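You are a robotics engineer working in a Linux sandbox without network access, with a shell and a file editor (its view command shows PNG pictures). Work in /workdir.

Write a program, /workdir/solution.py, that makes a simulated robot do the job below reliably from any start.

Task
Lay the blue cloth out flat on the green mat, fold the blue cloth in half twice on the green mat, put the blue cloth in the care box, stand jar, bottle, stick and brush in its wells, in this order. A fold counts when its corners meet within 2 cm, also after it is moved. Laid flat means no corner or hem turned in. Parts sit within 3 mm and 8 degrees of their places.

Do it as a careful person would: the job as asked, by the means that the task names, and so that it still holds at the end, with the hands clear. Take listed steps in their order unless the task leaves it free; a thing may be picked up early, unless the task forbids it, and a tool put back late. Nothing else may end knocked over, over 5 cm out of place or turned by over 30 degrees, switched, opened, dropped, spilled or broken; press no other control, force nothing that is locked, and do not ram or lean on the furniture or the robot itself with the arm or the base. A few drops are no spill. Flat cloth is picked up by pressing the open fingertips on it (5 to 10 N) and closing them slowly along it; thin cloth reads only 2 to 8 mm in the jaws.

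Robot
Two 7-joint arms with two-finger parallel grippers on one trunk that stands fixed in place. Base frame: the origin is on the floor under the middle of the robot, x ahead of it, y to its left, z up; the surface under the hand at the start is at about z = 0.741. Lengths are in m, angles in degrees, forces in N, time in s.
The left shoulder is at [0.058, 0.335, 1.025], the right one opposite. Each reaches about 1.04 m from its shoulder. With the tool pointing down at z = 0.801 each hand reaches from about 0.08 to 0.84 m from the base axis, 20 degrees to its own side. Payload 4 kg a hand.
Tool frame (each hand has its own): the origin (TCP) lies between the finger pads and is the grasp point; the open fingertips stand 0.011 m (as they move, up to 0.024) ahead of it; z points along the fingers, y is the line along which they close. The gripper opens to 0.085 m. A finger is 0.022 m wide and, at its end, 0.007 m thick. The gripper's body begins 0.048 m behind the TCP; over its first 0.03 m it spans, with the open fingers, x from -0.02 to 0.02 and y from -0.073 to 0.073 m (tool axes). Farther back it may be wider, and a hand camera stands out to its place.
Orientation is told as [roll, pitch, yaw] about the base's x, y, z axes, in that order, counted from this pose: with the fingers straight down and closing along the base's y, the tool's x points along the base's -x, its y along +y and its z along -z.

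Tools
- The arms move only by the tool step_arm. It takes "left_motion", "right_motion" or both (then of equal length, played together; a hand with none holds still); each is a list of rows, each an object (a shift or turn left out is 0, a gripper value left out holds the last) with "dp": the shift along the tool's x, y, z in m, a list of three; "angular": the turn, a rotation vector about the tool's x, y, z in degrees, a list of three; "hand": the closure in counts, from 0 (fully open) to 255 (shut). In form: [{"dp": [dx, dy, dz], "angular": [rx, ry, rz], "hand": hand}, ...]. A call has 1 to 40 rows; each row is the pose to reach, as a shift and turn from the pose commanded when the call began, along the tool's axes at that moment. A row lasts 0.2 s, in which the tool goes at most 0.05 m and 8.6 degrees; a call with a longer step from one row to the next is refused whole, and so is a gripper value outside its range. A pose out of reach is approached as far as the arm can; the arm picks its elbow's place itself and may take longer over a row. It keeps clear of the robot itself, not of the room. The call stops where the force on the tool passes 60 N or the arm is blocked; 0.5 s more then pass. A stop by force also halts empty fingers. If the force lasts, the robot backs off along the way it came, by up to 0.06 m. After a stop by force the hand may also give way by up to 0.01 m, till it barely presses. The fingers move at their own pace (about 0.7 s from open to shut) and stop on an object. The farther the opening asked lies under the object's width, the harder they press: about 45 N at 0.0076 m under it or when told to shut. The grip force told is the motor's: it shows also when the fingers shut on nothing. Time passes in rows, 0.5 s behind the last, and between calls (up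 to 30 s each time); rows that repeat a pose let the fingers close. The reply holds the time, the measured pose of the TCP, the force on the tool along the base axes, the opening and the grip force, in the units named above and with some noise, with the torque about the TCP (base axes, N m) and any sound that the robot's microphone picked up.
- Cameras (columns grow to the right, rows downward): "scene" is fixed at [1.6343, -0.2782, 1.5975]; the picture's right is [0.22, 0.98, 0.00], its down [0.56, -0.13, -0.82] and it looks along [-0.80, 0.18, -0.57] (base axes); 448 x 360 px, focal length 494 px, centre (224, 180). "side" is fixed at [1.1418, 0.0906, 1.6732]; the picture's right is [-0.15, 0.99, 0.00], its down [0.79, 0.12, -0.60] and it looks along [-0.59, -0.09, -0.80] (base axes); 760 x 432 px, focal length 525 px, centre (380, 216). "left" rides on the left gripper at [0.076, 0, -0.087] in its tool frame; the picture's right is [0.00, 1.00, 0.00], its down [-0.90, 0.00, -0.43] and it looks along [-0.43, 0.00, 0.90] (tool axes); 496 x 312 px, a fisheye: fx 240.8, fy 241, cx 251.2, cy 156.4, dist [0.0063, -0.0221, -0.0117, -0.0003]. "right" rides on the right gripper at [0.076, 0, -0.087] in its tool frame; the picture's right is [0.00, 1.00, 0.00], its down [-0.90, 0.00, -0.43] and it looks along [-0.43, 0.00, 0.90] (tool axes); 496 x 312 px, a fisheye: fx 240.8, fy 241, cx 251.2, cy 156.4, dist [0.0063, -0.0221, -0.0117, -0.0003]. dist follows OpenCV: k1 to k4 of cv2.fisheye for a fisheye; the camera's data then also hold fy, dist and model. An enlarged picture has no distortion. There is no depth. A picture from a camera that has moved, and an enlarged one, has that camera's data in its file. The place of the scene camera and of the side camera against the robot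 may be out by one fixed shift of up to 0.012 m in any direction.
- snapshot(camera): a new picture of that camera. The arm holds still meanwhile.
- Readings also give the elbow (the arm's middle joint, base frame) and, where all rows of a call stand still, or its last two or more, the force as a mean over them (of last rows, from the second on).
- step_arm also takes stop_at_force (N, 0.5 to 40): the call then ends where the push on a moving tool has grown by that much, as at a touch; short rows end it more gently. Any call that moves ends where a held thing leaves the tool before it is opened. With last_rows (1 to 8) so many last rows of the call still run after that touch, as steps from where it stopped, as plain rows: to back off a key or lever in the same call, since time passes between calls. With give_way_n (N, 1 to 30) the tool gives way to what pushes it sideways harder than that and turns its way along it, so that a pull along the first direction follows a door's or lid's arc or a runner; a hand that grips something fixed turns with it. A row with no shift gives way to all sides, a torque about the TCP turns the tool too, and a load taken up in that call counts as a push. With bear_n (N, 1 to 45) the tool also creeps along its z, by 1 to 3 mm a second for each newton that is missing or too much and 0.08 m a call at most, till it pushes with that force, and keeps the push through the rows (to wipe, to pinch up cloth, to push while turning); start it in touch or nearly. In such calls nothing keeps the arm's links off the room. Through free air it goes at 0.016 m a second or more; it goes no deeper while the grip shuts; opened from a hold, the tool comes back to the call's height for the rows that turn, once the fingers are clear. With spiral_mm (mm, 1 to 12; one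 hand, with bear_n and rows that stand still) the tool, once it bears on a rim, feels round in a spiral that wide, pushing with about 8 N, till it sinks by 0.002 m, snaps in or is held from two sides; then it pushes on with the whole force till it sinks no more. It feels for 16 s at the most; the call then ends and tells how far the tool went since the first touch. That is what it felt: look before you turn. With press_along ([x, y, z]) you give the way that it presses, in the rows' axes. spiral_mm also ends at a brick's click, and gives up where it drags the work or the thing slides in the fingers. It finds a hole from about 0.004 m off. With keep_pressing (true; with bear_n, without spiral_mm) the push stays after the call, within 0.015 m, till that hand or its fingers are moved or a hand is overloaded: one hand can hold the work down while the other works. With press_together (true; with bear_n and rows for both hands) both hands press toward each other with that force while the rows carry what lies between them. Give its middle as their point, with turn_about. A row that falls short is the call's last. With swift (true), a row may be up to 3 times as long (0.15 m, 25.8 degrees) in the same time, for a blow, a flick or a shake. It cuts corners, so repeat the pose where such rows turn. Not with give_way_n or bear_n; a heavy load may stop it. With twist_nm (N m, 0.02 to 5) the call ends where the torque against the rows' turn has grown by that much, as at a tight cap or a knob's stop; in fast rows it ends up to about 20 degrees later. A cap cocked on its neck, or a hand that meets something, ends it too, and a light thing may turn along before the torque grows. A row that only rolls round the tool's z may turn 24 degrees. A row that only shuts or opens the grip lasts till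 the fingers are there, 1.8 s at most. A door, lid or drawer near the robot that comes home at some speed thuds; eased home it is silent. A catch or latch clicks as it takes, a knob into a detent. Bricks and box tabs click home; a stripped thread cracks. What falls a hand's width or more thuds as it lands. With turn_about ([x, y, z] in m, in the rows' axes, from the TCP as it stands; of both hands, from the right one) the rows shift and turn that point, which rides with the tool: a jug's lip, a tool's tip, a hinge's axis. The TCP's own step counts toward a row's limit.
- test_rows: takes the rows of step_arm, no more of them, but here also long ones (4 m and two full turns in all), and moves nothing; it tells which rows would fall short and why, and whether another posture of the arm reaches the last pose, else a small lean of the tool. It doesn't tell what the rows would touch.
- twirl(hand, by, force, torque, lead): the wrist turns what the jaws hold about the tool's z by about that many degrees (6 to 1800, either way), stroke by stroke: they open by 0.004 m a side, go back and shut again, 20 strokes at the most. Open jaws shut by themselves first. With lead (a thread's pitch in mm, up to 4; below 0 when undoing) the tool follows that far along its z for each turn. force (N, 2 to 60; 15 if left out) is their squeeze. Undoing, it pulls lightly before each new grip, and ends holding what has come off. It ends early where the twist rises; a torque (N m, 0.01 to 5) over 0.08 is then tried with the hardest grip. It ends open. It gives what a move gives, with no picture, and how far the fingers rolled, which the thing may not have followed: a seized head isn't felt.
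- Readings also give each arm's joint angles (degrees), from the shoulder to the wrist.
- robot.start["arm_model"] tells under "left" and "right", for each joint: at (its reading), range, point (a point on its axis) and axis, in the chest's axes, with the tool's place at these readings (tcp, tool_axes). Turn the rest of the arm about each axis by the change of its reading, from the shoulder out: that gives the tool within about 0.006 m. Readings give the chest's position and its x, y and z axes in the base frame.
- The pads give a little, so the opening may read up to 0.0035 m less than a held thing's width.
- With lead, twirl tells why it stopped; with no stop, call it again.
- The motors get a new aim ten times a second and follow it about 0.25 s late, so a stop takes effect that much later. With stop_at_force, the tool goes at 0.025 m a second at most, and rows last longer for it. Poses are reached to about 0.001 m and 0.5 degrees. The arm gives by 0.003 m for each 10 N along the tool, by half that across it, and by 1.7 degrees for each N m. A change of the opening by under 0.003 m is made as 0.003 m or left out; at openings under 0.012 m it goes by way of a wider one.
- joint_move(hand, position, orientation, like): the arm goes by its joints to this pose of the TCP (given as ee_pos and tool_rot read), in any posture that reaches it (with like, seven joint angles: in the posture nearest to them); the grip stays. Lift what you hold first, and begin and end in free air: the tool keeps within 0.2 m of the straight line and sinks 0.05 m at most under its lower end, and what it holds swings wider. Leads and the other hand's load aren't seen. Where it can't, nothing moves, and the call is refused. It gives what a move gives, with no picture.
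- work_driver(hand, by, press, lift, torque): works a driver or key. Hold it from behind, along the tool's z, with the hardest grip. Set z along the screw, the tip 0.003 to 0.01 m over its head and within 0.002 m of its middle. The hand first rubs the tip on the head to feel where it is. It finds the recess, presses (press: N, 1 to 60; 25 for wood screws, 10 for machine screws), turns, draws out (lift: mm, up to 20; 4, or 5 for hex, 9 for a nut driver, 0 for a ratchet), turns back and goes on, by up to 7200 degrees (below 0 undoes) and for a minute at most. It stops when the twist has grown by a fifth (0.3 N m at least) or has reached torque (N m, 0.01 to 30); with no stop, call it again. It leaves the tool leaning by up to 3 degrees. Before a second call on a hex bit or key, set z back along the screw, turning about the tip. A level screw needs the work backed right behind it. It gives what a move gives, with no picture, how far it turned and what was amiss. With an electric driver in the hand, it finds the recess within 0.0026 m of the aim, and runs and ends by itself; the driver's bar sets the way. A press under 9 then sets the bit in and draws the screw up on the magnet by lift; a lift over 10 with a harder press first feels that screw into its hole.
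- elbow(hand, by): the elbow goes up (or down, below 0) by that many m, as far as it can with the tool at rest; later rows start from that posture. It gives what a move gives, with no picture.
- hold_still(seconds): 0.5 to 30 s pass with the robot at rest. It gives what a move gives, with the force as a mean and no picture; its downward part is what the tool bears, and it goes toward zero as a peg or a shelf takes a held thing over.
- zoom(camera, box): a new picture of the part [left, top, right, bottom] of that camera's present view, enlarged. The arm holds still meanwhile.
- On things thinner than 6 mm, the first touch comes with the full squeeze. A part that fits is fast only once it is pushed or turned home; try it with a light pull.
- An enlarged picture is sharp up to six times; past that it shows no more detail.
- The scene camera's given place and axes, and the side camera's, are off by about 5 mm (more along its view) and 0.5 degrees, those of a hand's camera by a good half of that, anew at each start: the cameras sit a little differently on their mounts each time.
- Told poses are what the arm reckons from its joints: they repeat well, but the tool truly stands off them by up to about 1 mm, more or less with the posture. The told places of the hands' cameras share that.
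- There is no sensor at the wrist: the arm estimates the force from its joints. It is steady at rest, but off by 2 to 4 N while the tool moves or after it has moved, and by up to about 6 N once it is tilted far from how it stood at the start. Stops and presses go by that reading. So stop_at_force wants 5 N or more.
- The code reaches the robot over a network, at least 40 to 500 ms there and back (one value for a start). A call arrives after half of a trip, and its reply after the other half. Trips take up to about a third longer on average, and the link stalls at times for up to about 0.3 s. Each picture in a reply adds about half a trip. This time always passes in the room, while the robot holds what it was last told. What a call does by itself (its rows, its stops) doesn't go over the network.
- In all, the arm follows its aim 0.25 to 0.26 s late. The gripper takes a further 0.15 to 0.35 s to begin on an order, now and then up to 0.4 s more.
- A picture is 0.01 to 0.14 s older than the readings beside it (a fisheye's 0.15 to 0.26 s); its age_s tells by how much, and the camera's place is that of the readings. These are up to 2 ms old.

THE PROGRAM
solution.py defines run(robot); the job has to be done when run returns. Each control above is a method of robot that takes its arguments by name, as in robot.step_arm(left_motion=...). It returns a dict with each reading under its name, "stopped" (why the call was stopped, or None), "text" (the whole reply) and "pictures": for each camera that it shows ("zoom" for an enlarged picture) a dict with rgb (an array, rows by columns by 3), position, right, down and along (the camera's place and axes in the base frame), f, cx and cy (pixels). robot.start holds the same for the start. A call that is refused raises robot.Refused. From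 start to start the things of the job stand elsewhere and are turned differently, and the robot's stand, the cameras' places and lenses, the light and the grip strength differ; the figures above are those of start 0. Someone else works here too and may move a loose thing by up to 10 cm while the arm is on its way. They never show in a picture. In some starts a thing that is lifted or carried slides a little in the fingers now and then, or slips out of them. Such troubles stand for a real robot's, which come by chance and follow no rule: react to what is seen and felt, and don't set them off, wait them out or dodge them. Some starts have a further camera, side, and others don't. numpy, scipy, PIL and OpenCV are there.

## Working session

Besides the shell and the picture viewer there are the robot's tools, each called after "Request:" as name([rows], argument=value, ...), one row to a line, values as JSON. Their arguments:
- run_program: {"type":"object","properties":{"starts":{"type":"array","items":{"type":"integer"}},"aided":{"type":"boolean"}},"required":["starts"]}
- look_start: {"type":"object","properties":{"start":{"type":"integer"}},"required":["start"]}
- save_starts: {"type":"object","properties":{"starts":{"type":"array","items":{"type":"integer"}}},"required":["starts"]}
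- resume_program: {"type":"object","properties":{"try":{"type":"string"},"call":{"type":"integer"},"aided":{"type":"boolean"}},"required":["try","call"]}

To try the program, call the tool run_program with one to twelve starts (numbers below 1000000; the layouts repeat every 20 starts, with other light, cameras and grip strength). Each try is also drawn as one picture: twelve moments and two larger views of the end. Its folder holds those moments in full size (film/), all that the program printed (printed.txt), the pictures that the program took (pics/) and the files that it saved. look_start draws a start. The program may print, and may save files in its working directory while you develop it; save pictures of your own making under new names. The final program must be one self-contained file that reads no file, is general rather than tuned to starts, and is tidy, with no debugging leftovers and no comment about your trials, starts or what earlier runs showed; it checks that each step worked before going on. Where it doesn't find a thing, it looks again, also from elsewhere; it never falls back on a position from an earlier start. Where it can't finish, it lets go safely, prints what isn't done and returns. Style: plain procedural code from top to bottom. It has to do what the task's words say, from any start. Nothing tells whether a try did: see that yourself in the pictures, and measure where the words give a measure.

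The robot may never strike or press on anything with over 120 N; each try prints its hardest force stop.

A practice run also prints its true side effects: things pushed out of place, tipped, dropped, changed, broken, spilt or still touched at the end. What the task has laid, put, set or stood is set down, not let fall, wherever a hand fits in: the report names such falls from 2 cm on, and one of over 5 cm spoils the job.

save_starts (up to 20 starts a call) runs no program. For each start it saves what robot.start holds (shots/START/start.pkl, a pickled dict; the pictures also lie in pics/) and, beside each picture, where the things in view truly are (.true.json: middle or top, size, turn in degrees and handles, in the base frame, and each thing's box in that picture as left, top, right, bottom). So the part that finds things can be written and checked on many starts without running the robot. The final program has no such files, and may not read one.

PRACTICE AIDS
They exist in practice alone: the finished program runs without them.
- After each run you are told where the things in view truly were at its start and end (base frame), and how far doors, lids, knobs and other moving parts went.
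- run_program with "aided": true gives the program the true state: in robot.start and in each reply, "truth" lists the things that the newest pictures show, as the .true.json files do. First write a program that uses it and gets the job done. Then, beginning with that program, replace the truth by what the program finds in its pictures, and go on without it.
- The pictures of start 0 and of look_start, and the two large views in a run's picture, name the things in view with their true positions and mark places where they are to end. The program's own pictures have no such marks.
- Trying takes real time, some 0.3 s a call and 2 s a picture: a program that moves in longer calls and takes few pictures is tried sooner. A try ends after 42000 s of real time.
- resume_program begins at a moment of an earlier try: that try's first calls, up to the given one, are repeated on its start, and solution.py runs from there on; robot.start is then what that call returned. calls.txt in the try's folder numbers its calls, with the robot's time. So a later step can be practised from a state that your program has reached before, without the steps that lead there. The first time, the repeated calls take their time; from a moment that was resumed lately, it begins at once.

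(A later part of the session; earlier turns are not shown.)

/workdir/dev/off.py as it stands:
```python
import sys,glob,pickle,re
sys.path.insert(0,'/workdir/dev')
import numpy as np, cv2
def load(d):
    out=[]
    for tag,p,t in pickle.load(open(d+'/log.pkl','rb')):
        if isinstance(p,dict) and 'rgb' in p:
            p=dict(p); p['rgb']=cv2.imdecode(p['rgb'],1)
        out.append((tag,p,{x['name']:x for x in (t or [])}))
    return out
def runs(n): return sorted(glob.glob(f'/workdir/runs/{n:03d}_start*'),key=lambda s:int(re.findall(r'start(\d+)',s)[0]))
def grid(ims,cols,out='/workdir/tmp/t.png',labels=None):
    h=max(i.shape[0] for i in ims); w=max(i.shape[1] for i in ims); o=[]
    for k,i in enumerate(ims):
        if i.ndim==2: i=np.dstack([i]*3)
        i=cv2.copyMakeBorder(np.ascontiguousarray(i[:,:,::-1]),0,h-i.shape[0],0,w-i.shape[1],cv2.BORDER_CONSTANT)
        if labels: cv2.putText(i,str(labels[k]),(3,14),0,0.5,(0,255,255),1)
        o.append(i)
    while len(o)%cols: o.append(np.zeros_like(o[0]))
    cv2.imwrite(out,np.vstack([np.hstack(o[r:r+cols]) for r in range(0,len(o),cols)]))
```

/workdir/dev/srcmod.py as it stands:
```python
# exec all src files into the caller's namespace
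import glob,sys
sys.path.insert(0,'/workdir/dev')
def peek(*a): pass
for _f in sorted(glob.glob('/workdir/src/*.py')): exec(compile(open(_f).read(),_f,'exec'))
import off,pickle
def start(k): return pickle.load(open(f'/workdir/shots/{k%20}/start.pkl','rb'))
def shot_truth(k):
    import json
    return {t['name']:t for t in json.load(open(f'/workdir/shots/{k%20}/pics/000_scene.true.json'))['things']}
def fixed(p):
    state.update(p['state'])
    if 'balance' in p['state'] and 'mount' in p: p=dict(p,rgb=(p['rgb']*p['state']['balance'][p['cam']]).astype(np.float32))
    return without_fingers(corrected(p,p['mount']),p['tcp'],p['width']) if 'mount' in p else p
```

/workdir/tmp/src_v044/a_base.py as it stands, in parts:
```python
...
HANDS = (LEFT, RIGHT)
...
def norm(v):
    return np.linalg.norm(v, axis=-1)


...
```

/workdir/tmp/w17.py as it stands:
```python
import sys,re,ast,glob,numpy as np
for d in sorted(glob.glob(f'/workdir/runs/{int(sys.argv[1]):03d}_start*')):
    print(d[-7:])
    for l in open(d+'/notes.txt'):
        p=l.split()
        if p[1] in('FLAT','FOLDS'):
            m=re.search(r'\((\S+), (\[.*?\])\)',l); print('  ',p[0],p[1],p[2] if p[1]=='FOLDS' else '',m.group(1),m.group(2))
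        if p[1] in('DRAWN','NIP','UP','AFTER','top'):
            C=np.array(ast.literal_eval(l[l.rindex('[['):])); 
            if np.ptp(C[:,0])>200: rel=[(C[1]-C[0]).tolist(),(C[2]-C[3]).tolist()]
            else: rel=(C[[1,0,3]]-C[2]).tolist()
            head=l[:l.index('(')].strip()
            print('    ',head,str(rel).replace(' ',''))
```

```bash
cd /workdir; python3 tmp/w17.py 46 | grep -v AFTER | sed 's/^ *//' | cut -c1-90; python3 tmp/w18.py 46 | cut -c1-170
```

```text
tart102
148.8 FLAT  0.98 [301, 448, 313, 309, 427, 315]
180.1 FOLDS 1 0.51 [9, 321, 314, 313, 306, 7]
180.1 top [0.0, 0.0] [[8,-4],[7,0]]
233.4 FOLDS 2 0.27 [11, 9, 5, 5, 7, 3]
233.4 top [0.0035, -0.0036] [[-2,-2],[5,7],[1,3]]
240.5 DRAWN C 6.7 [[-2,-2],[5,7],[1,3]]
242.9 NIP C 0.0027 2.0 20.1 [[-5,-1],[4,8],[1,5]]
245.3 UP C 0.0027 [[-14,-9],[-1,6],[-2,3]]
253.9 top [0.0183, 0.0003] [[-14,-10],[-1,4],[-1,2]]
260.8 DRAWN A 6.3 [[-13,-7],[-1,5],[-1,2]]
263.2 NIP A 0.0027 2.0 20.4 [[-15,-9],[-3,8],[-3,5]]
265.5 UP A 0.0027 [[-15,-12],[-3,6],[-2,2]]
274.1 top [0.0189, 0.0035] [[-16,-10],[-4,6],[-4,4]]
280.8 DRAWN B 9.0 [[-13,-7],[-3,7],[-3,4]]
283.2 NIP B 0.0035 2.5 20.1 [[-13,-7],[-4,9],[-4,5]]
285.6 UP B 0.0027 [[-13,-12],[-4,8],[-4,4]]
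294.0 top [0.0177, 0.0061] [[-12,-13],[-4,6],[-4,3]]
start81
176.0 FLAT  0.96 [313, 439, 305, 305, 422, 294]
206.2 FOLDS 1 0.49 [7, 321, 313, 314, 306, 12]
206.2 top [0.0, 0.0] [[7,0],[8,8]]
276.4 FOLDS 2 0.28 [9, 33, 31, 28, 29, 7]
276.4 top [0.0, 0.0] [[28,2],[31,10],[0,7]]
284.4 DRAWN B 10.3 [[28,3],[31,10],[1,7]]
287.3 NIP B 0.0099 2.5 20.7 [[27,5],[30,12],[0,8]]
290.5 UP B 0.0096 [[26,4],[30,12],[0,8]]
299.0 top [0.0, 0.0] [[25,4],[29,10],[-2,5]]
306.3 DRAWN C 6.4 [[25,4],[29,10],[-2,5]]
309.3 NIP C 0.0039 2.3 23.1 [[24,8],[27,15],[-2,9]]
311.9 UP C 0.0033 [[23,0],[29,7],[0,5]]
320.9 top [0.0, 0.0] [[21,1],[26,8],[-2,3]]
328.8 DRAWN A 6.2 [[22,3],[25,9],[-2,4]]
331.3 NIP A 0.012 2.5 20.4 [[23,7],[26,13],[-1,9]]
335.7 top [0.0, 0.0] [[21,8],[25,14],[-2,10]]
start82
131.7 FLAT  0.98 [312, 443, 312, 303, 433, 311]
161.6 FOLDS 1 0.52 [5, 320, 315, 315, 310, 5]
161.6 top [0.0, 0.0] [[5,-2],[5,2]]
213.7 FOLDS 2 0.26 [6, 6, 5, 5, 5, 2]
213.7 top [0.0, 0.0] [[-2,0],[2,5],[1,0]]
220.2 DRAWN C 7.8 [[-3,0],[2,5],[1,0]]
222.3 NIP C 0.0065 2.3 20.8 [[-4,7],[1,12],[0,2]]
224.4 UP C 0.0044 [[-5,3],[0,8],[0,1]]
232.5 top [0.0, 0.0] [[-6,1],[-1,6],[-1,1]]
238.9 DRAWN A 4.9 [[-6,1],[-1,6],[-1,1]]
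241.0 NIP A 0.0041 2.4 20.7 [[-6,7],[-2,12],[0,2]]
243.2 UP A 0.0036 [[-8,5],[-3,10],[-1,1]]
251.2 top [0.0, 0.0] [[-9,2],[-4,8],[-2,1]]
257.6 DRAWN B 8.9 [[-9,4],[-4,8],[-2,1]]
259.7 NIP B 0.0036 2.2 21.0 [[-9,4],[-4,8],[-2,1]]
261.8 UP B 0.0036 [[-10,3],[-4,7],[-2,1]]
270.5 top [0.0048, -0.0051] [[-11,-1],[-4,5],[-1,0]]
start84
144.9 FLAT  0.96 [299, 439, 314, 307, 429, 307]
176.6 FOLDS 1 0.52 [38, 307, 318, 309, 321, 11]
176.6 top [0.0, 0.0] [[-3,-38],[-11,-2]]
231.8 FOLDS 2 0.27 [33, 21, 11, 31, 23, 21]
231.8 top [0.019, -0.0232] [[-22,21],[10,18],[0,21]]
239.7 DRAWN B 9.3 [[-25,25],[9,18],[0,21]]
242.5 NIP B 0.0028 2.3 20.9 [[-28,40],[8,29],[0,26]]
245.3 UP B 0.0028 [[-26,24],[10,18],[1,18]]
254.8 top [0.0208, -0.0243] [[-27,22],[7,17],[0,17]]
262.8 DRAWN A 5.4 [[-27,25],[7,17],[0,17]]
265.6 NIP A 0.0031 1.9 20.5 [[-36,29],[6,24],[-2,24]]
268.4 UP A 0.0031 [[-40,25],[5,24],[-1,23]]
278.7 top [0.0276, -0.0269] [[-37,24],[3,22],[-2,21]]
286.8 DRAWN C 5.3 [[-37,24],[3,22],[-2,21]]
289.6 NIP C 0.0048 2.3 20.2 [[-37,26],[2,25],[-2,22]]
292.5 UP C 0.0028 [[-38,18],[1,24],[-2,22]]
302.6 top [0.0296, -0.0222] [[-38,16],[-1,23],[-6,21]]
start86
196.6 FLAT  0.98 [311, 444, 302, 313, 434, 316]
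225.5 FOLDS 1 0.52 [8, 320, 314, 312, 306, 6]
225.5 top [0.0, 0.0] [[8,-1],[6,0]]
278.3 FOLDS 2 0.27 [9, 6, 4, 5, 7, 4]
278.3 top [0.0, 0.0] [[-1,-4],[4,4],[1,3]]
284.6 DRAWN A 5.6 [[-1,-3],[4,5],[1,3]]
286.7 NIP A 0.0047 2.3 21.7 [[-2,3],[3,10],[0,7]]
288.8 UP A 0.0047 [[-4,1],[1,8],[-1,6]]
296.7 top [0.0, 0.0] [[-4,-1],[1,7],[-1,6]]
303.1 DRAWN B 8.9 [[-4,0],[1,7],[-1,6]]
305.2 NIP B 0.0031 2.2 21.3 [[-5,-1],[0,7],[0,6]]
307.2 UP B 0.0031 [[-6,-3],[-1,6],[-1,5]]
315.2 top [0.0, 0.0] [[-7,-3],[-2,6],[-2,5]]
321.7 DRAWN C 5.9 [[-7,-3],[-2,6],[-2,5]]
323.8 NIP C 0.004 2.2 19.8 [[-8,1],[-2,8],[-2,7]]
325.8 UP C 0.004 [[-8,0],[-1,7],[-3,5]]
333.8 top [0.0055, -0.0051] [[-9,-3],[-3,5],[-4,3]]
start89
135.9 FLAT  0.98 [312, 448, 314, 303, 429, 310]
165.2 FOLDS 1 0.5 [9, 322, 316, 313, 307, 6]
165.2 top [0.0, 0.0] [[9,1],[6,2]]
260.3 FOLDS 2 0.26 [18, 31, 9, 32, 10, 33]
260.3 top [0.0168, 0.0053] [[24,-21],[31,-5],[30,-14]]
266.6 DRAWN A 4.0 [[22,-22],[30,-5],[31,-13]]
268.7 NIP A 0.0053 2.1 21.2 [[23,-21],[31,-5],[31,-14]]
270.8 UP A 0.0025 [[19,-20],[27,-2],[26,-11]]
278.8 top [0.0177, 0.0071] [[16,-19],[24,0],[24,-10]]
285.1 DRAWN C 6.6 [[17,-19],[24,0],[24,-9]]
287.2 NIP C 0.0043 1.8 20.1 [[20,-17],[26,2],[26,-8]]
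289.3 UP C 0.0028 [[15,-19],[23,0],[22,-9]]
297.3 top [0.0176, 0.0096] [[16,-19],[22,2],[22,-7]]
303.5 DRAWN B 8.9 [[17,-18],[22,2],[22,-8]]
305.6 NIP B 0.0037 2.4 21.6 [[20,-16],[26,0],[25,-8]]
307.7 UP B 0.0028 [[17,-15],[24,5],[23,-6]]
315.6 top [0.021, 0.0093] [[14,-17],[22,5],[23,-4]]
start90
223.0 FLAT  0.97 [308, 441, 308, 311, 426, 299]
253.6 FOLDS 1 0.51 [8, 322, 314, 315, 307, 8]
253.6 top [0.0, 0.0] [[7,-3],[8,0]]
355.0 FOLDS 2 0.27 [23, 14, 7, 10, 16, 7]
355.0 top [0.0155, -0.0163] [[-10,1],[12,4],[6,2]]
362.2 DRAWN B 6.6 [[-11,-1],[13,3],[6,2]]
364.6 NIP B 0.0041 2.8 21.5 [[-12,3],[10,9],[2,7]]
367.0 UP B 0.0041 [[-11,4],[9,9],[3,7]]
375.8 top [0.0143, -0.0147] [[-12,3],[9,10],[3,7]]
382.7 DRAWN A 3.4 [[-12,2],[10,8],[3,7]]
385.1 NIP A 0.0049 2.6 21.4 [[-12,3],[10,10],[2,7]]
387.6 UP A 0.0035 [[-21,-1],[5,12],[0,9]]
396.4 top [0.0199, -0.016] [[-17,2],[7,13],[2,9]]
403.2 DRAWN C 4.3 [[-17,0],[7,12],[2,8]]
405.8 NIP C 0.0043 4.4 20.1 [[-15,4],[6,14],[1,10]]
408.2 UP C 0.0041 [[-20,2],[4,15],[0,11]]
417.7 top [0.0199, -0.0134] [[-19,2],[4,15],[-1,11]]
start92
130.1 FLAT  0.95 [304, 443, 313, 302, 426, 311]
156.1 FOLDS 1 0.51 [26, 320, 317, 299, 297, 3]
156.1 top [0.0, 0.0] [[20,-14],[4,-2]]
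215.2 FOLDS 2 0.27 [27, 9, 7, 26, 27, 2]
215.2 top [0.0202, 0.0099] [[-2,-24],[8,0],[2,0]]
222.2 DRAWN A 6.0 [[-1,-23],[7,1],[2,1]]
224.6 NIP A 0.0036 2.1 20.7 [[0,-21],[9,3],[2,2]]
227.0 UP A 0.0036 [[-1,-24],[8,2],[1,2]]
236.1 top [0.0207, 0.0203] [[1,-29],[7,1],[0,0]]
243.2 DRAWN B 10.0 [[4,-24],[7,3],[1,1]]
245.6 NIP B 0.0036 2.1 20.6 [[3,-20],[7,4],[2,3]]
248.0 UP B 0.0032 [[-2,-22],[6,3],[0,3]]
256.7 top [0.0197, 0.0206] [[-1,-25],[6,3],[-1,2]]
263.7 DRAWN C 7.0 [[-1,-25],[6,3],[-1,2]]
266.2 NIP C 0.0028 3.8 22.8 [[0,-23],[5,7],[-1,4]]
268.7 UP C 0.0024 [[-3,-23],[4,6],[-1,5]]
278.5 top [0.0253, 0.0159] [[-4,-25],[4,4],[-1,4]]
start94
128.8 FLAT  0.96 [307, 441, 309, 306, 427, 305]
156.9 FOLDS 1 0.5 [9, 322, 313, 314, 305, 9]
156.9 top [0.0, 0.0] [[8,-4],[9,1]]
206.2 FOLDS 2 0.28 [16, 13, 18, 4, 11, 10]
206.2 top [0.0115, -0.0002] [[-1,-3],[9,9],[-8,6]]
212.9 DRAWN C 5.6 [[-1,-3],[9,9],[-8,6]]
215.1 NIP C 0.0056 6.5 22.7 [[-5,6],[3,16],[-13,11]]
217.3 UP C 0.0022 [[-8,-5],[1,4],[-13,4]]
226.6 top [0.0, 0.0] [[-5,-8],[3,0],[-10,-1]]
233.2 DRAWN A 5.6 [[-5,-6],[3,2],[-10,0]]
235.4 NIP A 0.0037 3.6 20.6 [[-6,-6],[4,4],[-10,2]]
237.6 UP A 0.0033 [[-13,-16],[2,5],[-10,3]]
245.9 top [0.0185, 0.0028] [[-9,-13],[2,4],[-10,2]]
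252.3 DRAWN B 8.7 [[-8,-12],[2,3],[-10,1]]
254.5 NIP B 0.0037 4.3 22.7 [[-6,-6],[3,9],[-9,5]]
256.7 UP B 0.0033 [[-11,-12],[1,6],[-10,3]]
265.9 top [0.0184, 0.0016] [[-10,-13],[2,3],[-8,1]]
start95
148.2 FLAT  0.97 [308, 443, 314, 307, 433, 309]
183.0 FOLDS 1 0.51 [7, 320, 317, 314, 311, 3]
183.0 top [0.0, 0.0] [[6,-2],[3,2]]
242.6 FOLDS 2 0.27 [10, 9, 4, 5, 8, 5]
242.6 top [0.0, 0.0] [[-2,-2],[3,7],[2,4]]
249.7 DRAWN A 5.5 [[-2,-2],[3,7],[2,4]]
252.1 NIP A 0.0044 3.5 21.0 [[-4,5],[1,14],[-1,9]]
254.5 UP A 0.0036 [[-5,2],[0,9],[-2,5]]
263.3 top [0.0, 0.0] [[-5,0],[-1,8],[-2,5]]
271.0 DRAWN C 6.2 [[-5,0],[-1,8],[-2,5]]
274.1 NIP C 0.0036 2.1 20.7 [[-5,7],[-1,14],[-2,8]]
276.5 UP C 0.0032 [[-7,4],[0,13],[-1,8]]
285.1 top [0.0, 0.0] [[-7,3],[-2,13],[-2,8]]
292.1 DRAWN B 8.2 [[-7,3],[-2,13],[-2,8]]
294.4 NIP B 0.0044 2.4 20.9 [[-9,7],[-1,13],[-2,8]]
296.8 UP B 0.0032 [[-7,-4],[1,1],[-1,6]]
307.6 top [0.0139, -0.0006] [[-8,-8],[2,-4],[-2,5]]
start96
138.0 FLAT  0.98 [304, 436, 313, 307, 435, 307]
168.4 FOLDS 1 0.51 [3, 315, 315, 314, 314, 2]
168.4 top [0.0, 0.0] [[1,-2],[0,2]]
222.7 FOLDS 2 0.26 [13, 10, 5, 12, 8, 8]
222.7 top [0.007, -0.0072] [[-9,6],[3,10],[-2,8]]
229.4 DRAWN B 10.0 [[-9,9],[3,10],[-2,8]]
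231.6 NIP B 0.0053 2.8 19.6 [[-10,11],[2,12],[-4,9]]
233.8 UP B 0.0053 [[-9,8],[1,9],[-4,7]]
242.0 top [0.006, -0.0067] [[-10,5],[1,6],[-3,5]]
249.4 DRAWN A 5.5 [[-10,5],[1,6],[-3,5]]
251.6 NIP A 0.0036 2.3 21.1 [[-11,5],[0,6],[-5,5]]
254.5 UP A 0.0036 [[-11,2],[0,4],[-5,3]]
263.8 top [0.0075, -0.0081] [[-11,0],[0,2],[-5,1]]
270.6 DRAWN C 5.2 [[-11,0],[0,2],[-5,1]]
272.7 NIP C 0.0029 2.3 20.8 [[-10,3],[1,3],[-3,2]]
274.9 UP C 0.0029 [[-6,-5],[5,-7],[-3,0]]
283.4 top [0.011, -0.0027] [[-6,-7],[6,-8],[-3,0]]
start98
142.2 FLAT  0.95 [311, 438, 312, 297, 432, 311]
176.7 FOLDS 1 0.49 [3, 318, 316, 315, 313, 4]
176.7 top [0.0, 0.0] [[3,0],[2,3]]
229.2 FOLDS 2 0.27 [6, 8, 5, 5, 4, 3]
229.2 top [0.0038, -0.004] [[0,2],[6,4],[2,2]]
235.9 DRAWN A 4.6 [[2,3],[7,4],[2,2]]
238.0 NIP A 0.004 2.1 21.4 [[0,12],[6,11],[2,5]]
240.2 UP A 0.0036 [[-2,8],[5,7],[1,5]]
248.4 top [0.0, 0.0] [[-4,5],[2,5],[-2,2]]
254.9 DRAWN B 9.5 [[-4,7],[2,6],[-2,3]]
257.1 NIP B 0.0036 2.9 21.4 [[-7,15],[1,9],[-2,4]]
259.2 UP B 0.0032 [[-5,9],[2,8],[0,3]]
267.4 top [0.005, -0.0049] [[-7,9],[1,7],[-2,3]]
273.8 DRAWN C 4.8 [[-7,9],[1,7],[-2,3]]
276.0 NIP C 0.0032 2.3 21.2 [[-10,10],[0,8],[-2,2]]
278.2 UP C 0.0032 [[-9,11],[-1,9],[-2,4]]
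286.4 top [0.0077, -0.0079] [[-12,9],[-2,8],[-2,3]]
046_start96 L: from mid  -3.1  -3.5 in 13.7 side 304 w 1.9 1.9 | R: from mid  -3.5  -1.8 in 16.6 side 307 w 1.9 1.9 x511 y -34 diag   1 -> [-2 -1] [2 0]
046_start98 L: from mid   1.3   1.9 in 12.3 side 311 w 2.1 2.1 | R: from mid  -3.6  -2.6 in 13.8 side 311 w 2.1 2.1 x548 y -81 diag   6 -> [ 0 -3] [ 3 -2]
046_start82 L: from mid   2.1   2.9 in 12.3 side 312 w 2.0 2.0 | R: from mid  -1.5  -1.3 in 15.3 side 311 w 2.4 2.4 x550 y -81 diag  10 -> [-2 -5] [ 2 -5]
046_start95 L: from mid  -1.5   0.1 in 14.8 side 308 w 2.0 2.0 | R: from mid  -5.2  -3.1 in 17.3 side 309 w 2.3 2.3 x508 y  -0 diag  10 -> [-3 -6] [ 1 -3]
046_start81 L: from mid   4.4   4.1 in 16.9 side 313 w 2.1 2.1 | R: from mid  -8.0  -8.0 in 13.2 side 294 w 2.1 2.1 x581 y  20 diag  17 -> [ 0 -7] [ 8 -8]
046_start90 L: from mid  -2.3  -0.8 in 14.0 side 308 w 2.0 2.0 | R: from mid -13.1 -12.6 in 16.6 side 299 w 2.0 2.0 x685 y -85 diag  14 -> [-3 -7] [ 0 -8]
046_start86 L: from mid  -1.5  -1.4 in  9.5 side 311 w 2.5 2.5 | R: from mid  -1.0  -0.7 in 17.9 side 316 w 1.9 1.9 x530 y -85 diag  10 -> [-1 -8] [ 0 -6]
46_start102 L: from mid   2.8   3.9 in 15.5 side 301 w 2.5 2.5 | R: from mid  -2.1  -1.4 in 15.8 side 315 w 2.0 2.0 x549 y -77 diag  20 -> [-3 -8] [ 1 -7]
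046_start94 L: from mid   2.8   2.7 in 10.9 side 307 w 2.2 2.2 | R: from mid  -1.5  -1.4 in 14.8 side 305 w 1.9 1.9 x644 y -80 diag  13 -> [-4 -8] [ 1 -9]
046_start89 L: from mid   1.4   2.6 in 13.1 side 312 w 2.5 2.5 | R: from mid  -5.3  -3.8 in 16.5 side 310 w 2.5 2.5 x600 y-129 diag  19 -> [ 1 -9] [ 2 -6]
046_start92 L: from mid   2.6   3.3 in 12.4 side 304 w 1.6 1.6 | R: from mid  -2.3  -1.9 in 15.4 side 311 w 2.0 2.0 x594 y   1 diag  17 -> [-15 -21] [-1 -3]
046_start84 L: from mid   4.6   7.1 in 15.1 side 299 w 2.0 2.0 | R: from mid   0.9   1.1 in 17.6 side 307 w 2.5 2.5 x585 y -76 diag  10 -> [-38   3] [-2 11]
```

```bash
cd /workdir; for s in 81 89 90; do echo == $s; awk '/FOLDS 1/{f=1} f{print} /FOLDS 2/{exit}' runs/046_start$s/notes.txt | cut -c1-150; done; python3 - <<'EOF'
import sys; sys.path.insert(0,'/workdir/dev')
from srcmod import *
import re
args=[]
for s in (81,84,92,89,90):
    d=f'/workdir/runs/046_start{s}'
    L=[x for x in off.load(d) if 'look_at_cloth' in x[0] and x[1].get('model')!='fisheye' and x[1]['cam'] in HANDS]
    ts=[float(l.split()[0]) for l in open(d+'/notes.txt') if ' FLAT' in l or 'FOLDS' in l]
    args.append(f"46:{s}:"+','.join(str(int(np.argmin([abs(x[1]['time']-t) for x in L]))) for t in ts))
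print(' '.join(args)); open('/workdir/tmp/args','w').write(' '.join(args))
EOF
python3 tmp/w12.py 330 6 $(cat tmp/args)
```

```text
== 81
206.2 FOLDS 1 (0.49, [7, 321, 313, 314, 306, 12])
206.2 top [0.0, 0.0] (0.49, [7, 321, 313, 314, 306, 12]) [[-160, 3], [-153, 3], [161, 1], [153, -7]]
220.5 followed 0.005
233.8 under [-19.6995, -0.1731] True 0.0036
260.4 pinch ('l', 0.0021, 26.0)
260.4 double 0.0021 0.0036
266.6 level [[-18, -137, 0], [-20, -148, 7], [8, -142, 10], [13, -145, 9]]
276.4 cloth (0.28, [9, 33, 31, 28, 29, 7]) sides [170, 175, 156, 162] gaps [3, 12, 6, 2] slack 159
276.4 FOLDS 2 (0.28, [9, 33, 31, 28, 29, 7])
== 89
165.2 FOLDS 1 (0.5, [9, 322, 316, 313, 307, 6])
165.2 top [0.0, 0.0] (0.5, [9, 322, 316, 313, 307, 6]) [[-162, 0], [-153, 1], [160, 0], [154, -2]]
176.6 followed 0.002
189.5 under [-19.7995, 0.2386] -0.011 0.0012
201.0 followed 0.0
209.9 under [-19.4014, 0.9516] -0.011 0.0025
221.3 followed -0.002
234.1 under [-19.9002, 0.0022] True 0.0015
244.9 double 0.0031 0.0015
250.8 level [[-5, -126, -18], [-15, -144, -7], [-12, -140, -2], [24, -159, 28]]
260.3 cloth (0.26, [18, 31, 9, 32, 10, 33]) sides [159, 169, 158, 159] gaps [3, 4, 6, 11] slack 163
260.3 FOLDS 2 (0.26, [18, 31, 9, 32, 10, 33])
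== 90
253.6 FOLDS 1 (0.51, [8, 322, 314, 315, 307, 8])
253.6 top [0.0, 0.0] (0.51, [8, 322, 314, 315, 307, 8]) [[-161, 4], [-154, 1], [161, -2], [153, -2]]
267.2 followed 0.003
281.9 under [-13.5045, -0.1916] -0.013 0.0023
294.9 followed -0.005
308.1 under [-12.4981, 0.2182] -0.015 0.002
322.0 followed -0.002
331.6 under [-11.4921, 0.5833] True 0.002
338.7 double 0.002 0.002
344.9 level [[5, -141, -13], [-23, -137, -13], [-13, -142, 2], [0, -146, 15]]
355.0 cloth (0.27, [23, 14, 7, 10, 16, 7]) sides [167, 168, 156, 161] gaps [5, 6, 0, 2] slack 156
355.0 FOLDS 2 (0.27, [23, 14, 7, 10, 16, 7])
46:81:7,8,9 46:84:4,5,6 46:92:4,5,6 46:89:5,6,7 46:90:8,9,10
```

View /workdir/tmp/t.png

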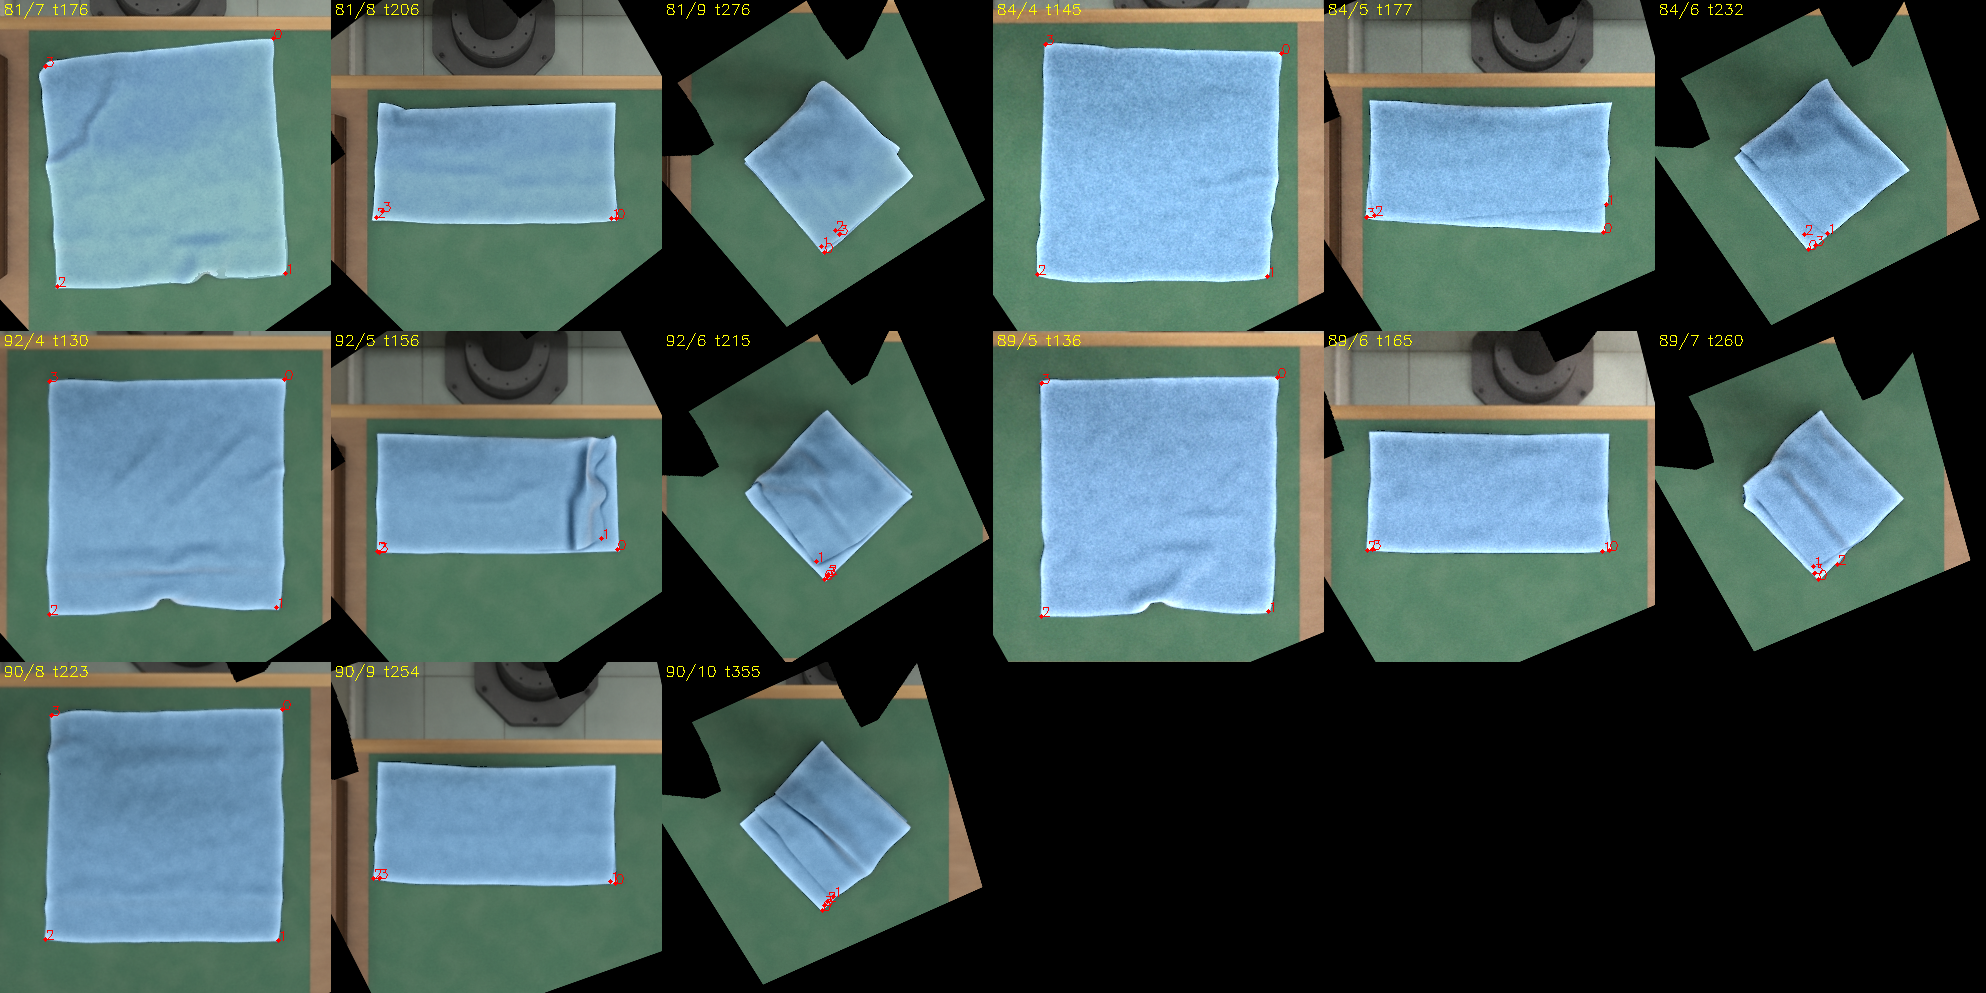

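```bash
cd /workdir; cat > tmp/w19.py <<'EOF'
import sys,re,ast,glob,numpy as np
P=lambda l,h:np.array(ast.literal_eval(re.search(h+r'(\[.*?\])',l).group(1)))*1000
Wd=lambda l,h:float(re.search(h+r'\[.*?\] (\S+)',l).group(1))*1000
C=lambda l:np.array(ast.literal_eval(re.search(r'(\[\[.*\]\])\s*$',l).group(1)))*1000
rows=[]
for n in sys.argv[1:]:
  for d in sorted(glob.glob(f'/workdir/runs/{int(n):03d}_start*')):
    L=open(d+'/steps.txt').read().splitlines(); N=open(d+'/notes.txt').read().splitlines()
    ks=[k for k,l in enumerate(N) if ' followed ' in l]
    if not ks: continue
    k=ks[0]; e=next((j for j in range(k,len(N)) if 'FOLDS' in N[j]),None)
    if e is None: continue
    ev=[]
    for l in N[k:e]:
        p=l.replace('[','').replace(']','').replace(',','').split()
        if p[1]=='followed': ev.append(f'f{float(p[2])*1000:.0f}')
        if p[1]=='under': ev.append(f'u({float(p[2]):.0f},{p[4] if p[4]=="True" else round(float(p[4])*1000)},{float(p[5])*1000:.1f})')
        if p[1]=='pinch': ev.append('REPINCH')
        if p[1]=='double': ev.append(f'L{float(p[2])*1000:.1f}')
    res=max(ast.literal_eval(re.search(r'\(\S+, (\[.*?\])\)',N[e]).group(1)))
    t0=float(N[k].split()[0]); i=max(j for j,l in enumerate(L) if float(l.split()[1])<t0 and 'land/' in l.split()[3] or float(l.split()[1])<t0 and 'take_hems/land' in l)
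    i0=max(j for j,l in enumerate(L) if float(l.split()[1])<t0 and 'look_at_cloth' in l); c=C(L[i0])[:,:2]
    g=next(j for j,l in enumerate(L) if float(l.split()[1])>t0 and 'knead' in l.split()[3]); 
    pairs=sorted(range(4),key=lambda q:c[q,1]); hem=c.mean(0); u=(c[pairs[2:]].mean(0)-c[pairs[:2]].mean(0)); u/=np.linalg.norm(u)
    top=(c[1]+c[2]-c[0]-c[3])/2; 
    rows.append((res,f"{d[-11:]} res {res:3d} top-bottom x{top[0]:3.0f} y{top[1]:4.0f} R y{(P(L[g-1],'R')[:2]-hem)@u:4.0f} L y{(P(L[g-1],'L')[:2]-hem)@u:4.0f} "+' '.join(ev)))
for r in sorted(rows): print(r[1])
EOF
python3 tmp/w19.py 39 43 45 46
```

```text
043_start59 res   6 top-bottom x  0 y  -4 R y  -1 L y   2 f1 u(-15,True,5.0) L2.3
046_start82 res   6 top-bottom x  0 y  -5 R y   1 L y   1 f2 u(-20,-22,4.1) L3.2
043_start46 res   8 top-bottom x -2 y  -8 R y   3 L y   1 f3 u(-20,-23,4.4) L2.0
046_start98 res   8 top-bottom x  2 y  -2 R y  -2 L y  -1 f3 u(-20,True,4.4) L2.5
045_start64 res   9 top-bottom x  0 y  -6 R y  -0 L y   1 f4 u(-20,True,4.0) L2.7
046_start86 res   9 top-bottom x -0 y  -7 R y   2 L y   1 f2 u(-19,True,3.7) L3.1
043_start57 res  10 top-bottom x -1 y  -6 R y  -0 L y   1 f2 u(-20,True,4.2) L3.0
045_start71 res  10 top-bottom x  0 y  -5 R y  -2 L y  -2 f10 f-1 u(-20,True,3.7) L2.8
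046_start95 res  10 top-bottom x -1 y  -4 R y   1 L y   1 f0 u(-19,True,4.4) L4.4
039_start40 res  11 top-bottom x -2 y  -6 R y  -2 L y  -1 f4 u(-20,True,4.3) L3.3
045_start65 res  11 top-bottom x -1 y  -8 R y   1 L y  -1 f4 u(-20,True,2.5) L3.1
045_start67 res  11 top-bottom x -2 y  -3 R y  -0 L y  -1 f2 u(-20,True,4.3) L2.0
46_start102 res  11 top-bottom x -1 y  -8 R y   1 L y  -0 f2 u(-19,True,3.5) L2.7
039_start42 res  12 top-bottom x -2 y  -6 R y   1 L y  -1 f1 u(-19,True,2.8) L2.4
043_start47 res  13 top-bottom x -3 y  -8 R y   1 L y   2 f3 u(-19,True,5.1) L4.0
043_start51 res  13 top-bottom x  2 y  -4 R y   1 L y  -2 f3 u(-19,True,2.9) L2.4
043_start55 res  13 top-bottom x -2 y  -5 R y   0 L y   1 f1 u(-19,True,4.2) L2.7
045_start60 res  13 top-bottom x  0 y  -8 R y  -3 L y  -2 f5 u(-20,True,1.5) L2.4
045_start63 res  13 top-bottom x  0 y  -9 R y  -1 L y   0 f3 u(-20,True,3.9) L3.1
046_start96 res  13 top-bottom x  0 y  -0 R y   1 L y  -0 f3 u(-20,-21,3.1) L3.1
039_start45 res  14 top-bottom x -0 y -10 R y  -2 L y  -3 f1 u(-19,True,4.0) L2.4
043_start56 res  14 top-bottom x -2 y  -4 R y   1 L y   2 f3 u(-20,True,2.9) L2.6
043_start53 res  15 top-bottom x -1 y  -6 R y   0 L y  -1 f2 u(-20,True,4.8) L1.9
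043_start58 res  15 top-bottom x  2 y  -6 R y  -3 L y  -3 f4 u(-20,-22,2.4) L3.2
045_start69 res  15 top-bottom x -1 y  -8 R y  -1 L y   1 f2 u(-20,True,4.0) L3.2
039_start50 res  16 top-bottom x -0 y  -9 R y   1 L y  -2 f5 u(-14,-19,2.1) L3.6
045_start68 res  16 top-bottom x -4 y -10 R y  -1 L y  -1 f1 u(-20,True,1.6) L2.0
046_start94 res  18 top-bottom x -2 y  -8 R y  -1 L y   2 f3 u(-19,-17,4.4) L1.9
039_start43 res  19 top-bottom x -3 y  -8 R y  -0 L y  -3 f5 u(-20,-13,1.6) f1 u(-20,-22,3.2) L3.2
039_start48 res  20 top-bottom x -0 y  -7 R y  -1 L y  -3 f3 u(-19,True,1.9) L2.5
039_start41 res  22 top-bottom x -2 y  -8 R y  -3 L y  -3 f3 u(-20,True,1.9) L2.2
046_start90 res  23 top-bottom x -2 y  -8 R y  -0 L y  -1 f3 u(-14,-13,2.3) f-5 u(-12,-15,2.0) f-2 u(-11,True,2.0) L2.0
043_start44 res  24 top-bottom x  0 y  -9 R y   0 L y   1 f3 u(-20,True,1.7) L2.0
046_start92 res  27 top-bottom x -8 y -12 R y   5 L y   7 f3 u(-20,True,2.0) L2.8
046_start81 res  33 top-bottom x  4 y  -8 R y  -3 L y  -4 f5 u(-20,True,3.6) REPINCH L2.1
046_start84 res  33 top-bottom x-20 y   7 R y  -2 L y   1 f2 u(-20,True,1.7) L2.0
046_start89 res  33 top-bottom x  2 y  -8 R y   0 L y   0 f2 u(-20,-11,1.2) f0 u(-19,-11,2.5) f-2 u(-20,True,1.5) L3.1
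043_start49 res  35 top-bottom x -2 y -10 R y  -0 L y  -3 f3 u(-20,True,1.5) L1.5
045_start62 res  37 top-bottom x  5 y -14 R y   2 L y  -1 f8 f1 u(-20,True,2.0) L4.4
045_start78 res  47 top-bottom x  8 y -16 R y   0 L y  -0 f14 f-1 u(-19,True,1.7) L2.0
045_start61 res  73 top-bottom x 14 y -14 R y  -1 L y  -1 f20 f-1 u(-20,-16,1.7) L1.7
```

```bash
cd /workdir; python3 - <<'EOF'
import sys; sys.path.insert(0,'/workdir/dev')
from off import *
ims=[];lab=[]
for s in (89,90,82,98):
    L=[x for x in load(f'/workdir/runs/046_start{s}') if x[0] in('heel','under')][:3]
    for tag,p,t in L:
        k=400/max(p['rgb'].shape[:2]); ims.append(cv2.resize(p['rgb'],None,fx=k,fy=k,interpolation=cv2.INTER_AREA)); lab.append(f'{s} {tag}')
grid(ims,3,labels=lab)
EOF
```

```text
(no output)
```

View /workdir/tmp/t.png

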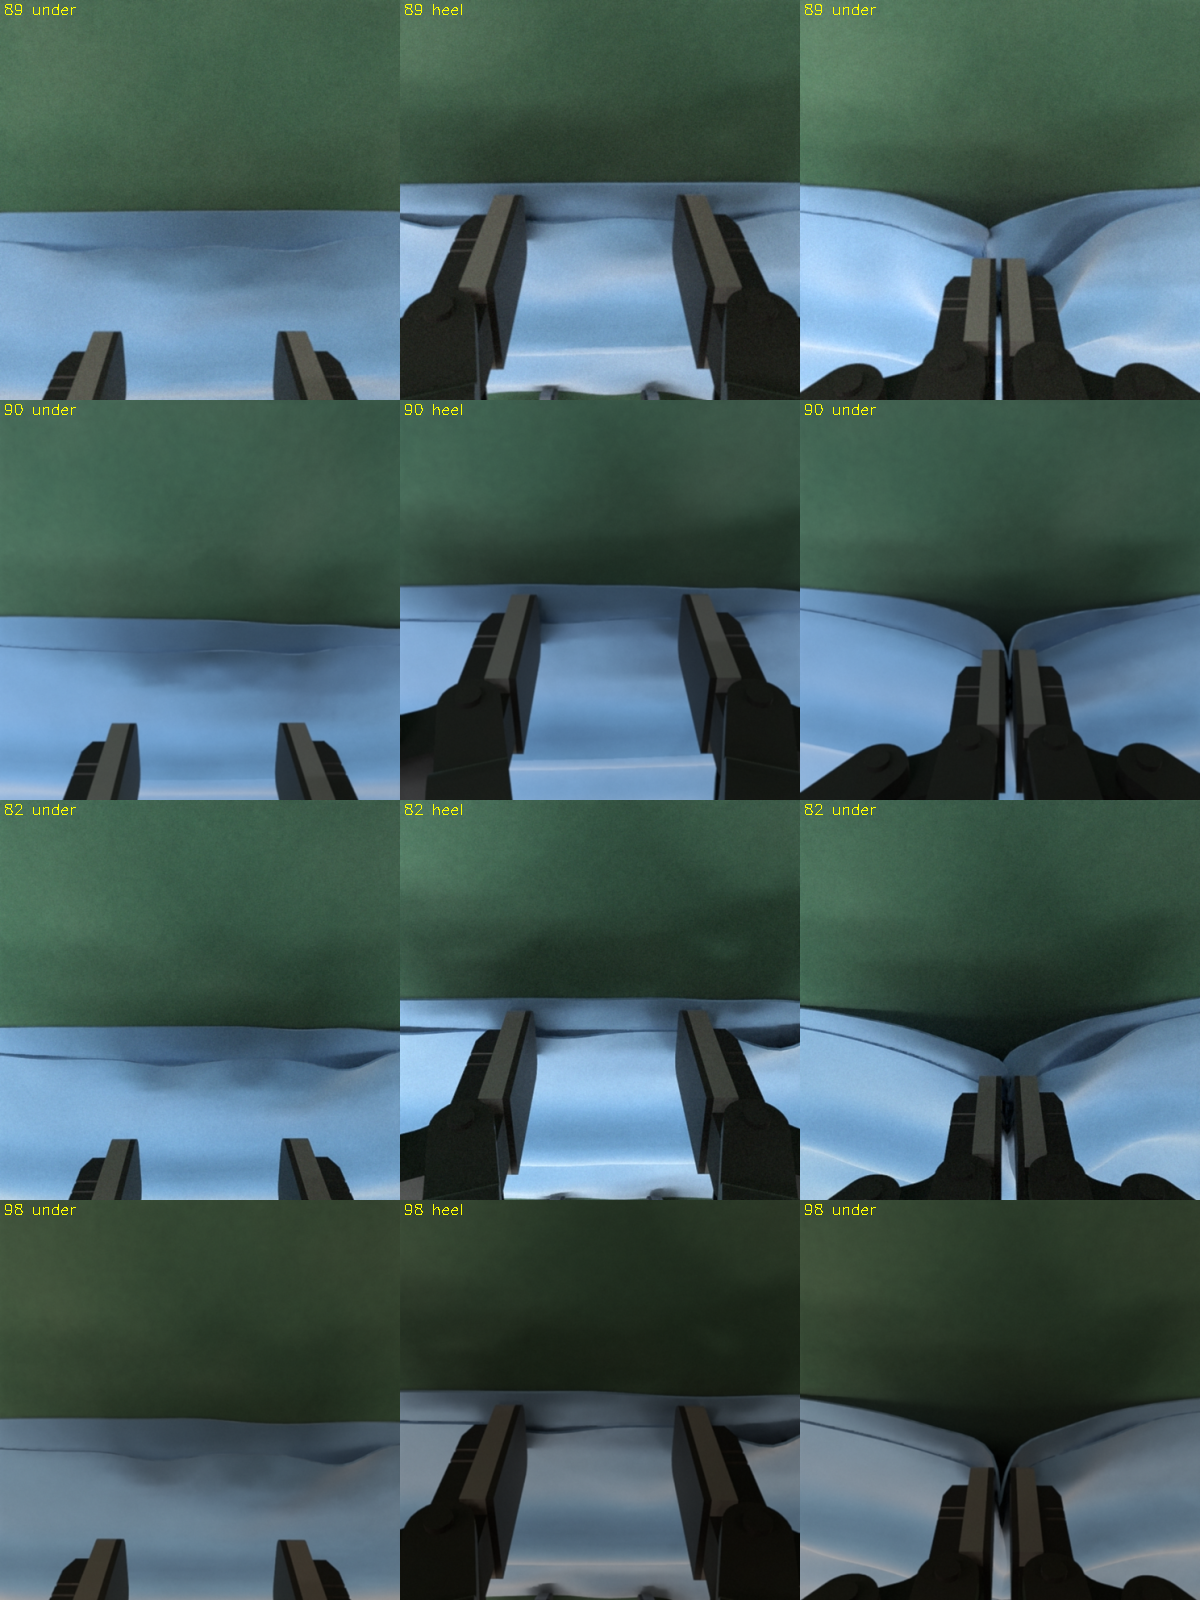

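```bash
cd /workdir; grep -n "shear" tmp/src_v043/*.py tmp/src_v039/*.py; cat tmp/w14.py; python3 tmp/w14.py 39 43 45 46 | cut -c1-200
```

```text
tmp/src_v043/f_fold.py:25:    state['shear'] = np.clip(0.65 * (corners[0] - corners[1] + corners[3] - corners[2]) @ unit(line), -0.015, 0.015)
tmp/src_v043/f_fold.py:26:    peek('say', 'shear', state['shear'])
tmp/src_v043/f_fold.py:64:        slide, state['shear'] = state['shear'] * square_to(out) - back * out, 0
# top-bottom offsets at both ends through take_hems
import sys,re,ast,glob,numpy as np
for n in sys.argv[1:]:
  for d in sorted(glob.glob(f'/workdir/runs/{int(n):03d}_start*')):
    L=open(d+'/steps.txt').read().splitlines(); N=open(d+'/notes.txt').read().splitlines()
    C=lambda l:np.array(ast.literal_eval(re.search(r'(\[\[.*\]\])\s*$',l).group(1)))[:,:2]*1000
    D=[l for l in N if ' double ' in l]
    if not D: continue
    t=float(D[0].split()[0]); sh=[l for l in N if ' shear ' in l and float(l.split()[0])<t]
    t0=float([l for l in N if 'FOLDS 0' in l and float(l.split()[0])<t][-1].split()[0])
    R=[l for l in L if t0<=float(l.split()[1])<=t and 'step_arm' in l and l.endswith(']]')]
    o=lambda l:np.round(np.r_[C(l)[1]-C(l)[0],C(l)[2]-C(l)[3]]).astype(int).tolist()
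    sl=[i for i,l in enumerate(R) if 'take_hems/bear' in l]; g=[i for i,l in enumerate(R) if 'knead' in l]
    lv=[l for l in N if ' level ' in l and float(l.split()[0])>t]
    print(d[-11:],'slide',sh[-1].split()[-1] if sh else 0,'before',o(R[0]),'slid',o(R[sl[0]]),'hem pinch',o(R[g[-2]]),'both',o(R[-1]),len(sl),lv[0].split('level')[1] if lv else '')
039_start40 slide 0 before [-3, -7, 0, -5] slid [-6, -11, -1, -1] hem pinch [-7, -7, -1, -4] both [-9, -6, -2, -4] 1  [[-4, -141, -10], [-16, -144, -13], [-10, -144, -2], [-4, -147, 4]]
039_start41 slide 0 before [-4, -11, -1, -6] slid [-7, -15, -2, -3] hem pinch [-9, -12, -2, -5] both [-9, -11, -4, -5] 1  [[-4, -136, -10], [-19, -145, -5], [0, -137, 25], [7, -150, 25]]
039_start42 slide 0 before [-5, -7, 1, -6] slid [-8, -11, 1, -1] hem pinch [-9, -9, 2, -2] both [-9, -10, 0, -3] 1  [[-1, -137, -12], [-14, -145, -12], [-10, -143, 0], [-3, -146, 0]]
039_start43 slide 0 before [-3, -10, -3, -5] slid [-6, -14, -3, -1] hem pinch [-3, -23, -3, 0] both [-4, -21, -3, 0] 2  [[-13, -122, -17], [-16, -146, -3], [-9, -143, 2], [0, -140, 6]]
039_start45 slide 0 before [-4, -10, 3, -9] slid [-6, -14, 1, -5] hem pinch [-9, -7, 2, -5] both [-10, -7, 1, -5] 1  [[4, -140, -15], [-10, -146, -23], [-6, -144, -3], [0, -146, -2]]
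039_start48 slide 0 before [1, -8, -2, -6] slid [-2, -11, -3, -2] hem pinch [-7, -4, -3, -5] both [-9, -2, -2, -3] 1  [[3, -147, -12], [-15, -142, -21], [-11, -142, -2], [-4, -143, 4]]
039_start50 slide 0 before [2, -12, -3, -6] slid [-2, -15, -5, -3] hem pinch [-4, -11, -4, -3] both [-6, -10, -6, -2] 1  [[-6, -125, -15], [-17, -144, -7], [-11, -143, 7], [2, -143, 13]]
043_start44 slide 0.0127 before [-2, -12, 2, -6] slid [-8, -11, 9, 9] hem pinch [-10, -3, 6, 2] both [-10, -5, 3, 0] 1  [[0, -143, -16], [-18, -145, -8], [-13, -145, -2], [-1, -153, 12]]
043_start46 slide -0.0084 before [-2, -9, -2, -6] slid [-4, 1, 4, -7] hem pinch [-3, -1, 6, -2] both [-1, -2, 6, -3] 1  [[-6, -144, -13], [-10, -142, -19], [-3, -145, 0], [-13, -148, -7]]
043_start47 slide 0.0082 before [-3, -11, -3, -6] slid [-7, -13, 2, 4] hem pinch [-10, -11, 1, 0] both [-9, -10, -2, -1] 1  [[4, -138, -4], [-11, -149, -6], [-5, -147, 0], [-5, -144, 6]]
043_start49 slide -0.015 before [-1, -12, -3, -9] slid [-8, 4, 6, -5] hem pinch [-7, 3, 9, 0] both [-1, -1, 10, -1] 1  [[-9, -141, -8], [-7, -139, -8], [18, -158, 12], [-20, -145, -9]]
043_start51 slide -0.0069 before [2, -6, 1, -1] slid [1, -12, -1, 1] hem pinch [-3, -6, -2, -5] both [-4, -5, -3, -4] 1  [[-6, -141, -15], [-15, -144, -18], [-9, -144, -6], [0, -146, -2]]
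043_start53 slide 0.0034 before [-3, -6, 1, -7] slid [-7, -8, 2, 0] hem pinch [-9, -5, 2, -1] both [-16, -6, -4, -1] 1  [[-3, -138, -19], [-19, -146, -22], [-7, -145, -6], [-3, -146, 0]]
043_start55 slide -0.0004 before [-3, -7, 0, -3] slid [-5, -11, -2, 1] hem pinch [-6, -10, -1, -1] both [-7, -9, -2, 0] 1  [[1, -138, -16], [-10, -147, -12], [-6, -147, -4], [3, -145, 2]]
043_start56 slide -0.0051 before [-5, -5, 0, -4] slid [-5, -11, -1, -1] hem pinch [-6, -9, -1, -1] both [-8, -8, -3, 0] 1  [[0, -138, -15], [-14, -145, 2], [-9, -145, 1], [-2, -144, 4]]
043_start57 slide 0.0052 before [-2, -8, 0, -5] slid [-4, -12, 3, 4] hem pinch [-7, -11, 2, 1] both [-6, -11, 0, 0] 1  [[1, -140, -8], [-8, -149, -13], [-7, -148, -4], [-3, -146, -1]]
043_start58 slide -0.0028 before [0, -6, 3, -5] slid [-2, -10, 2, -2] hem pinch [-8, -3, 1, -7] both [-8, -3, 0, -6] 1  [[0, -144, -10], [-18, -145, -13], [-10, -142, 5], [-4, -149, 3]]
043_start59 slide 0.0024 before [2, -5, -2, -4] slid [-1, -8, -2, 1] hem pinch [-3, -6, -2, 0] both [-4, -5, -2, 0] 1  [[-2, -139, -9], [-8, -145, -8], [-9, -148, -3], [-4, -145, -1]]Traceback (most recent call last):
  File "/workdir/tmp/w14.py", line 10, in <module>
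    t0=float([l for l in N if 'FOLDS 0' in l and float(l.split()[0])<t][-1].split()[0])
             ~~~~~~~~~~~~~~~~~~~~~~~~~~~~~~~~~~~~~~~~~~~~~~~~~~~~~~~~~~^^^^
IndexError: list index out of range
```

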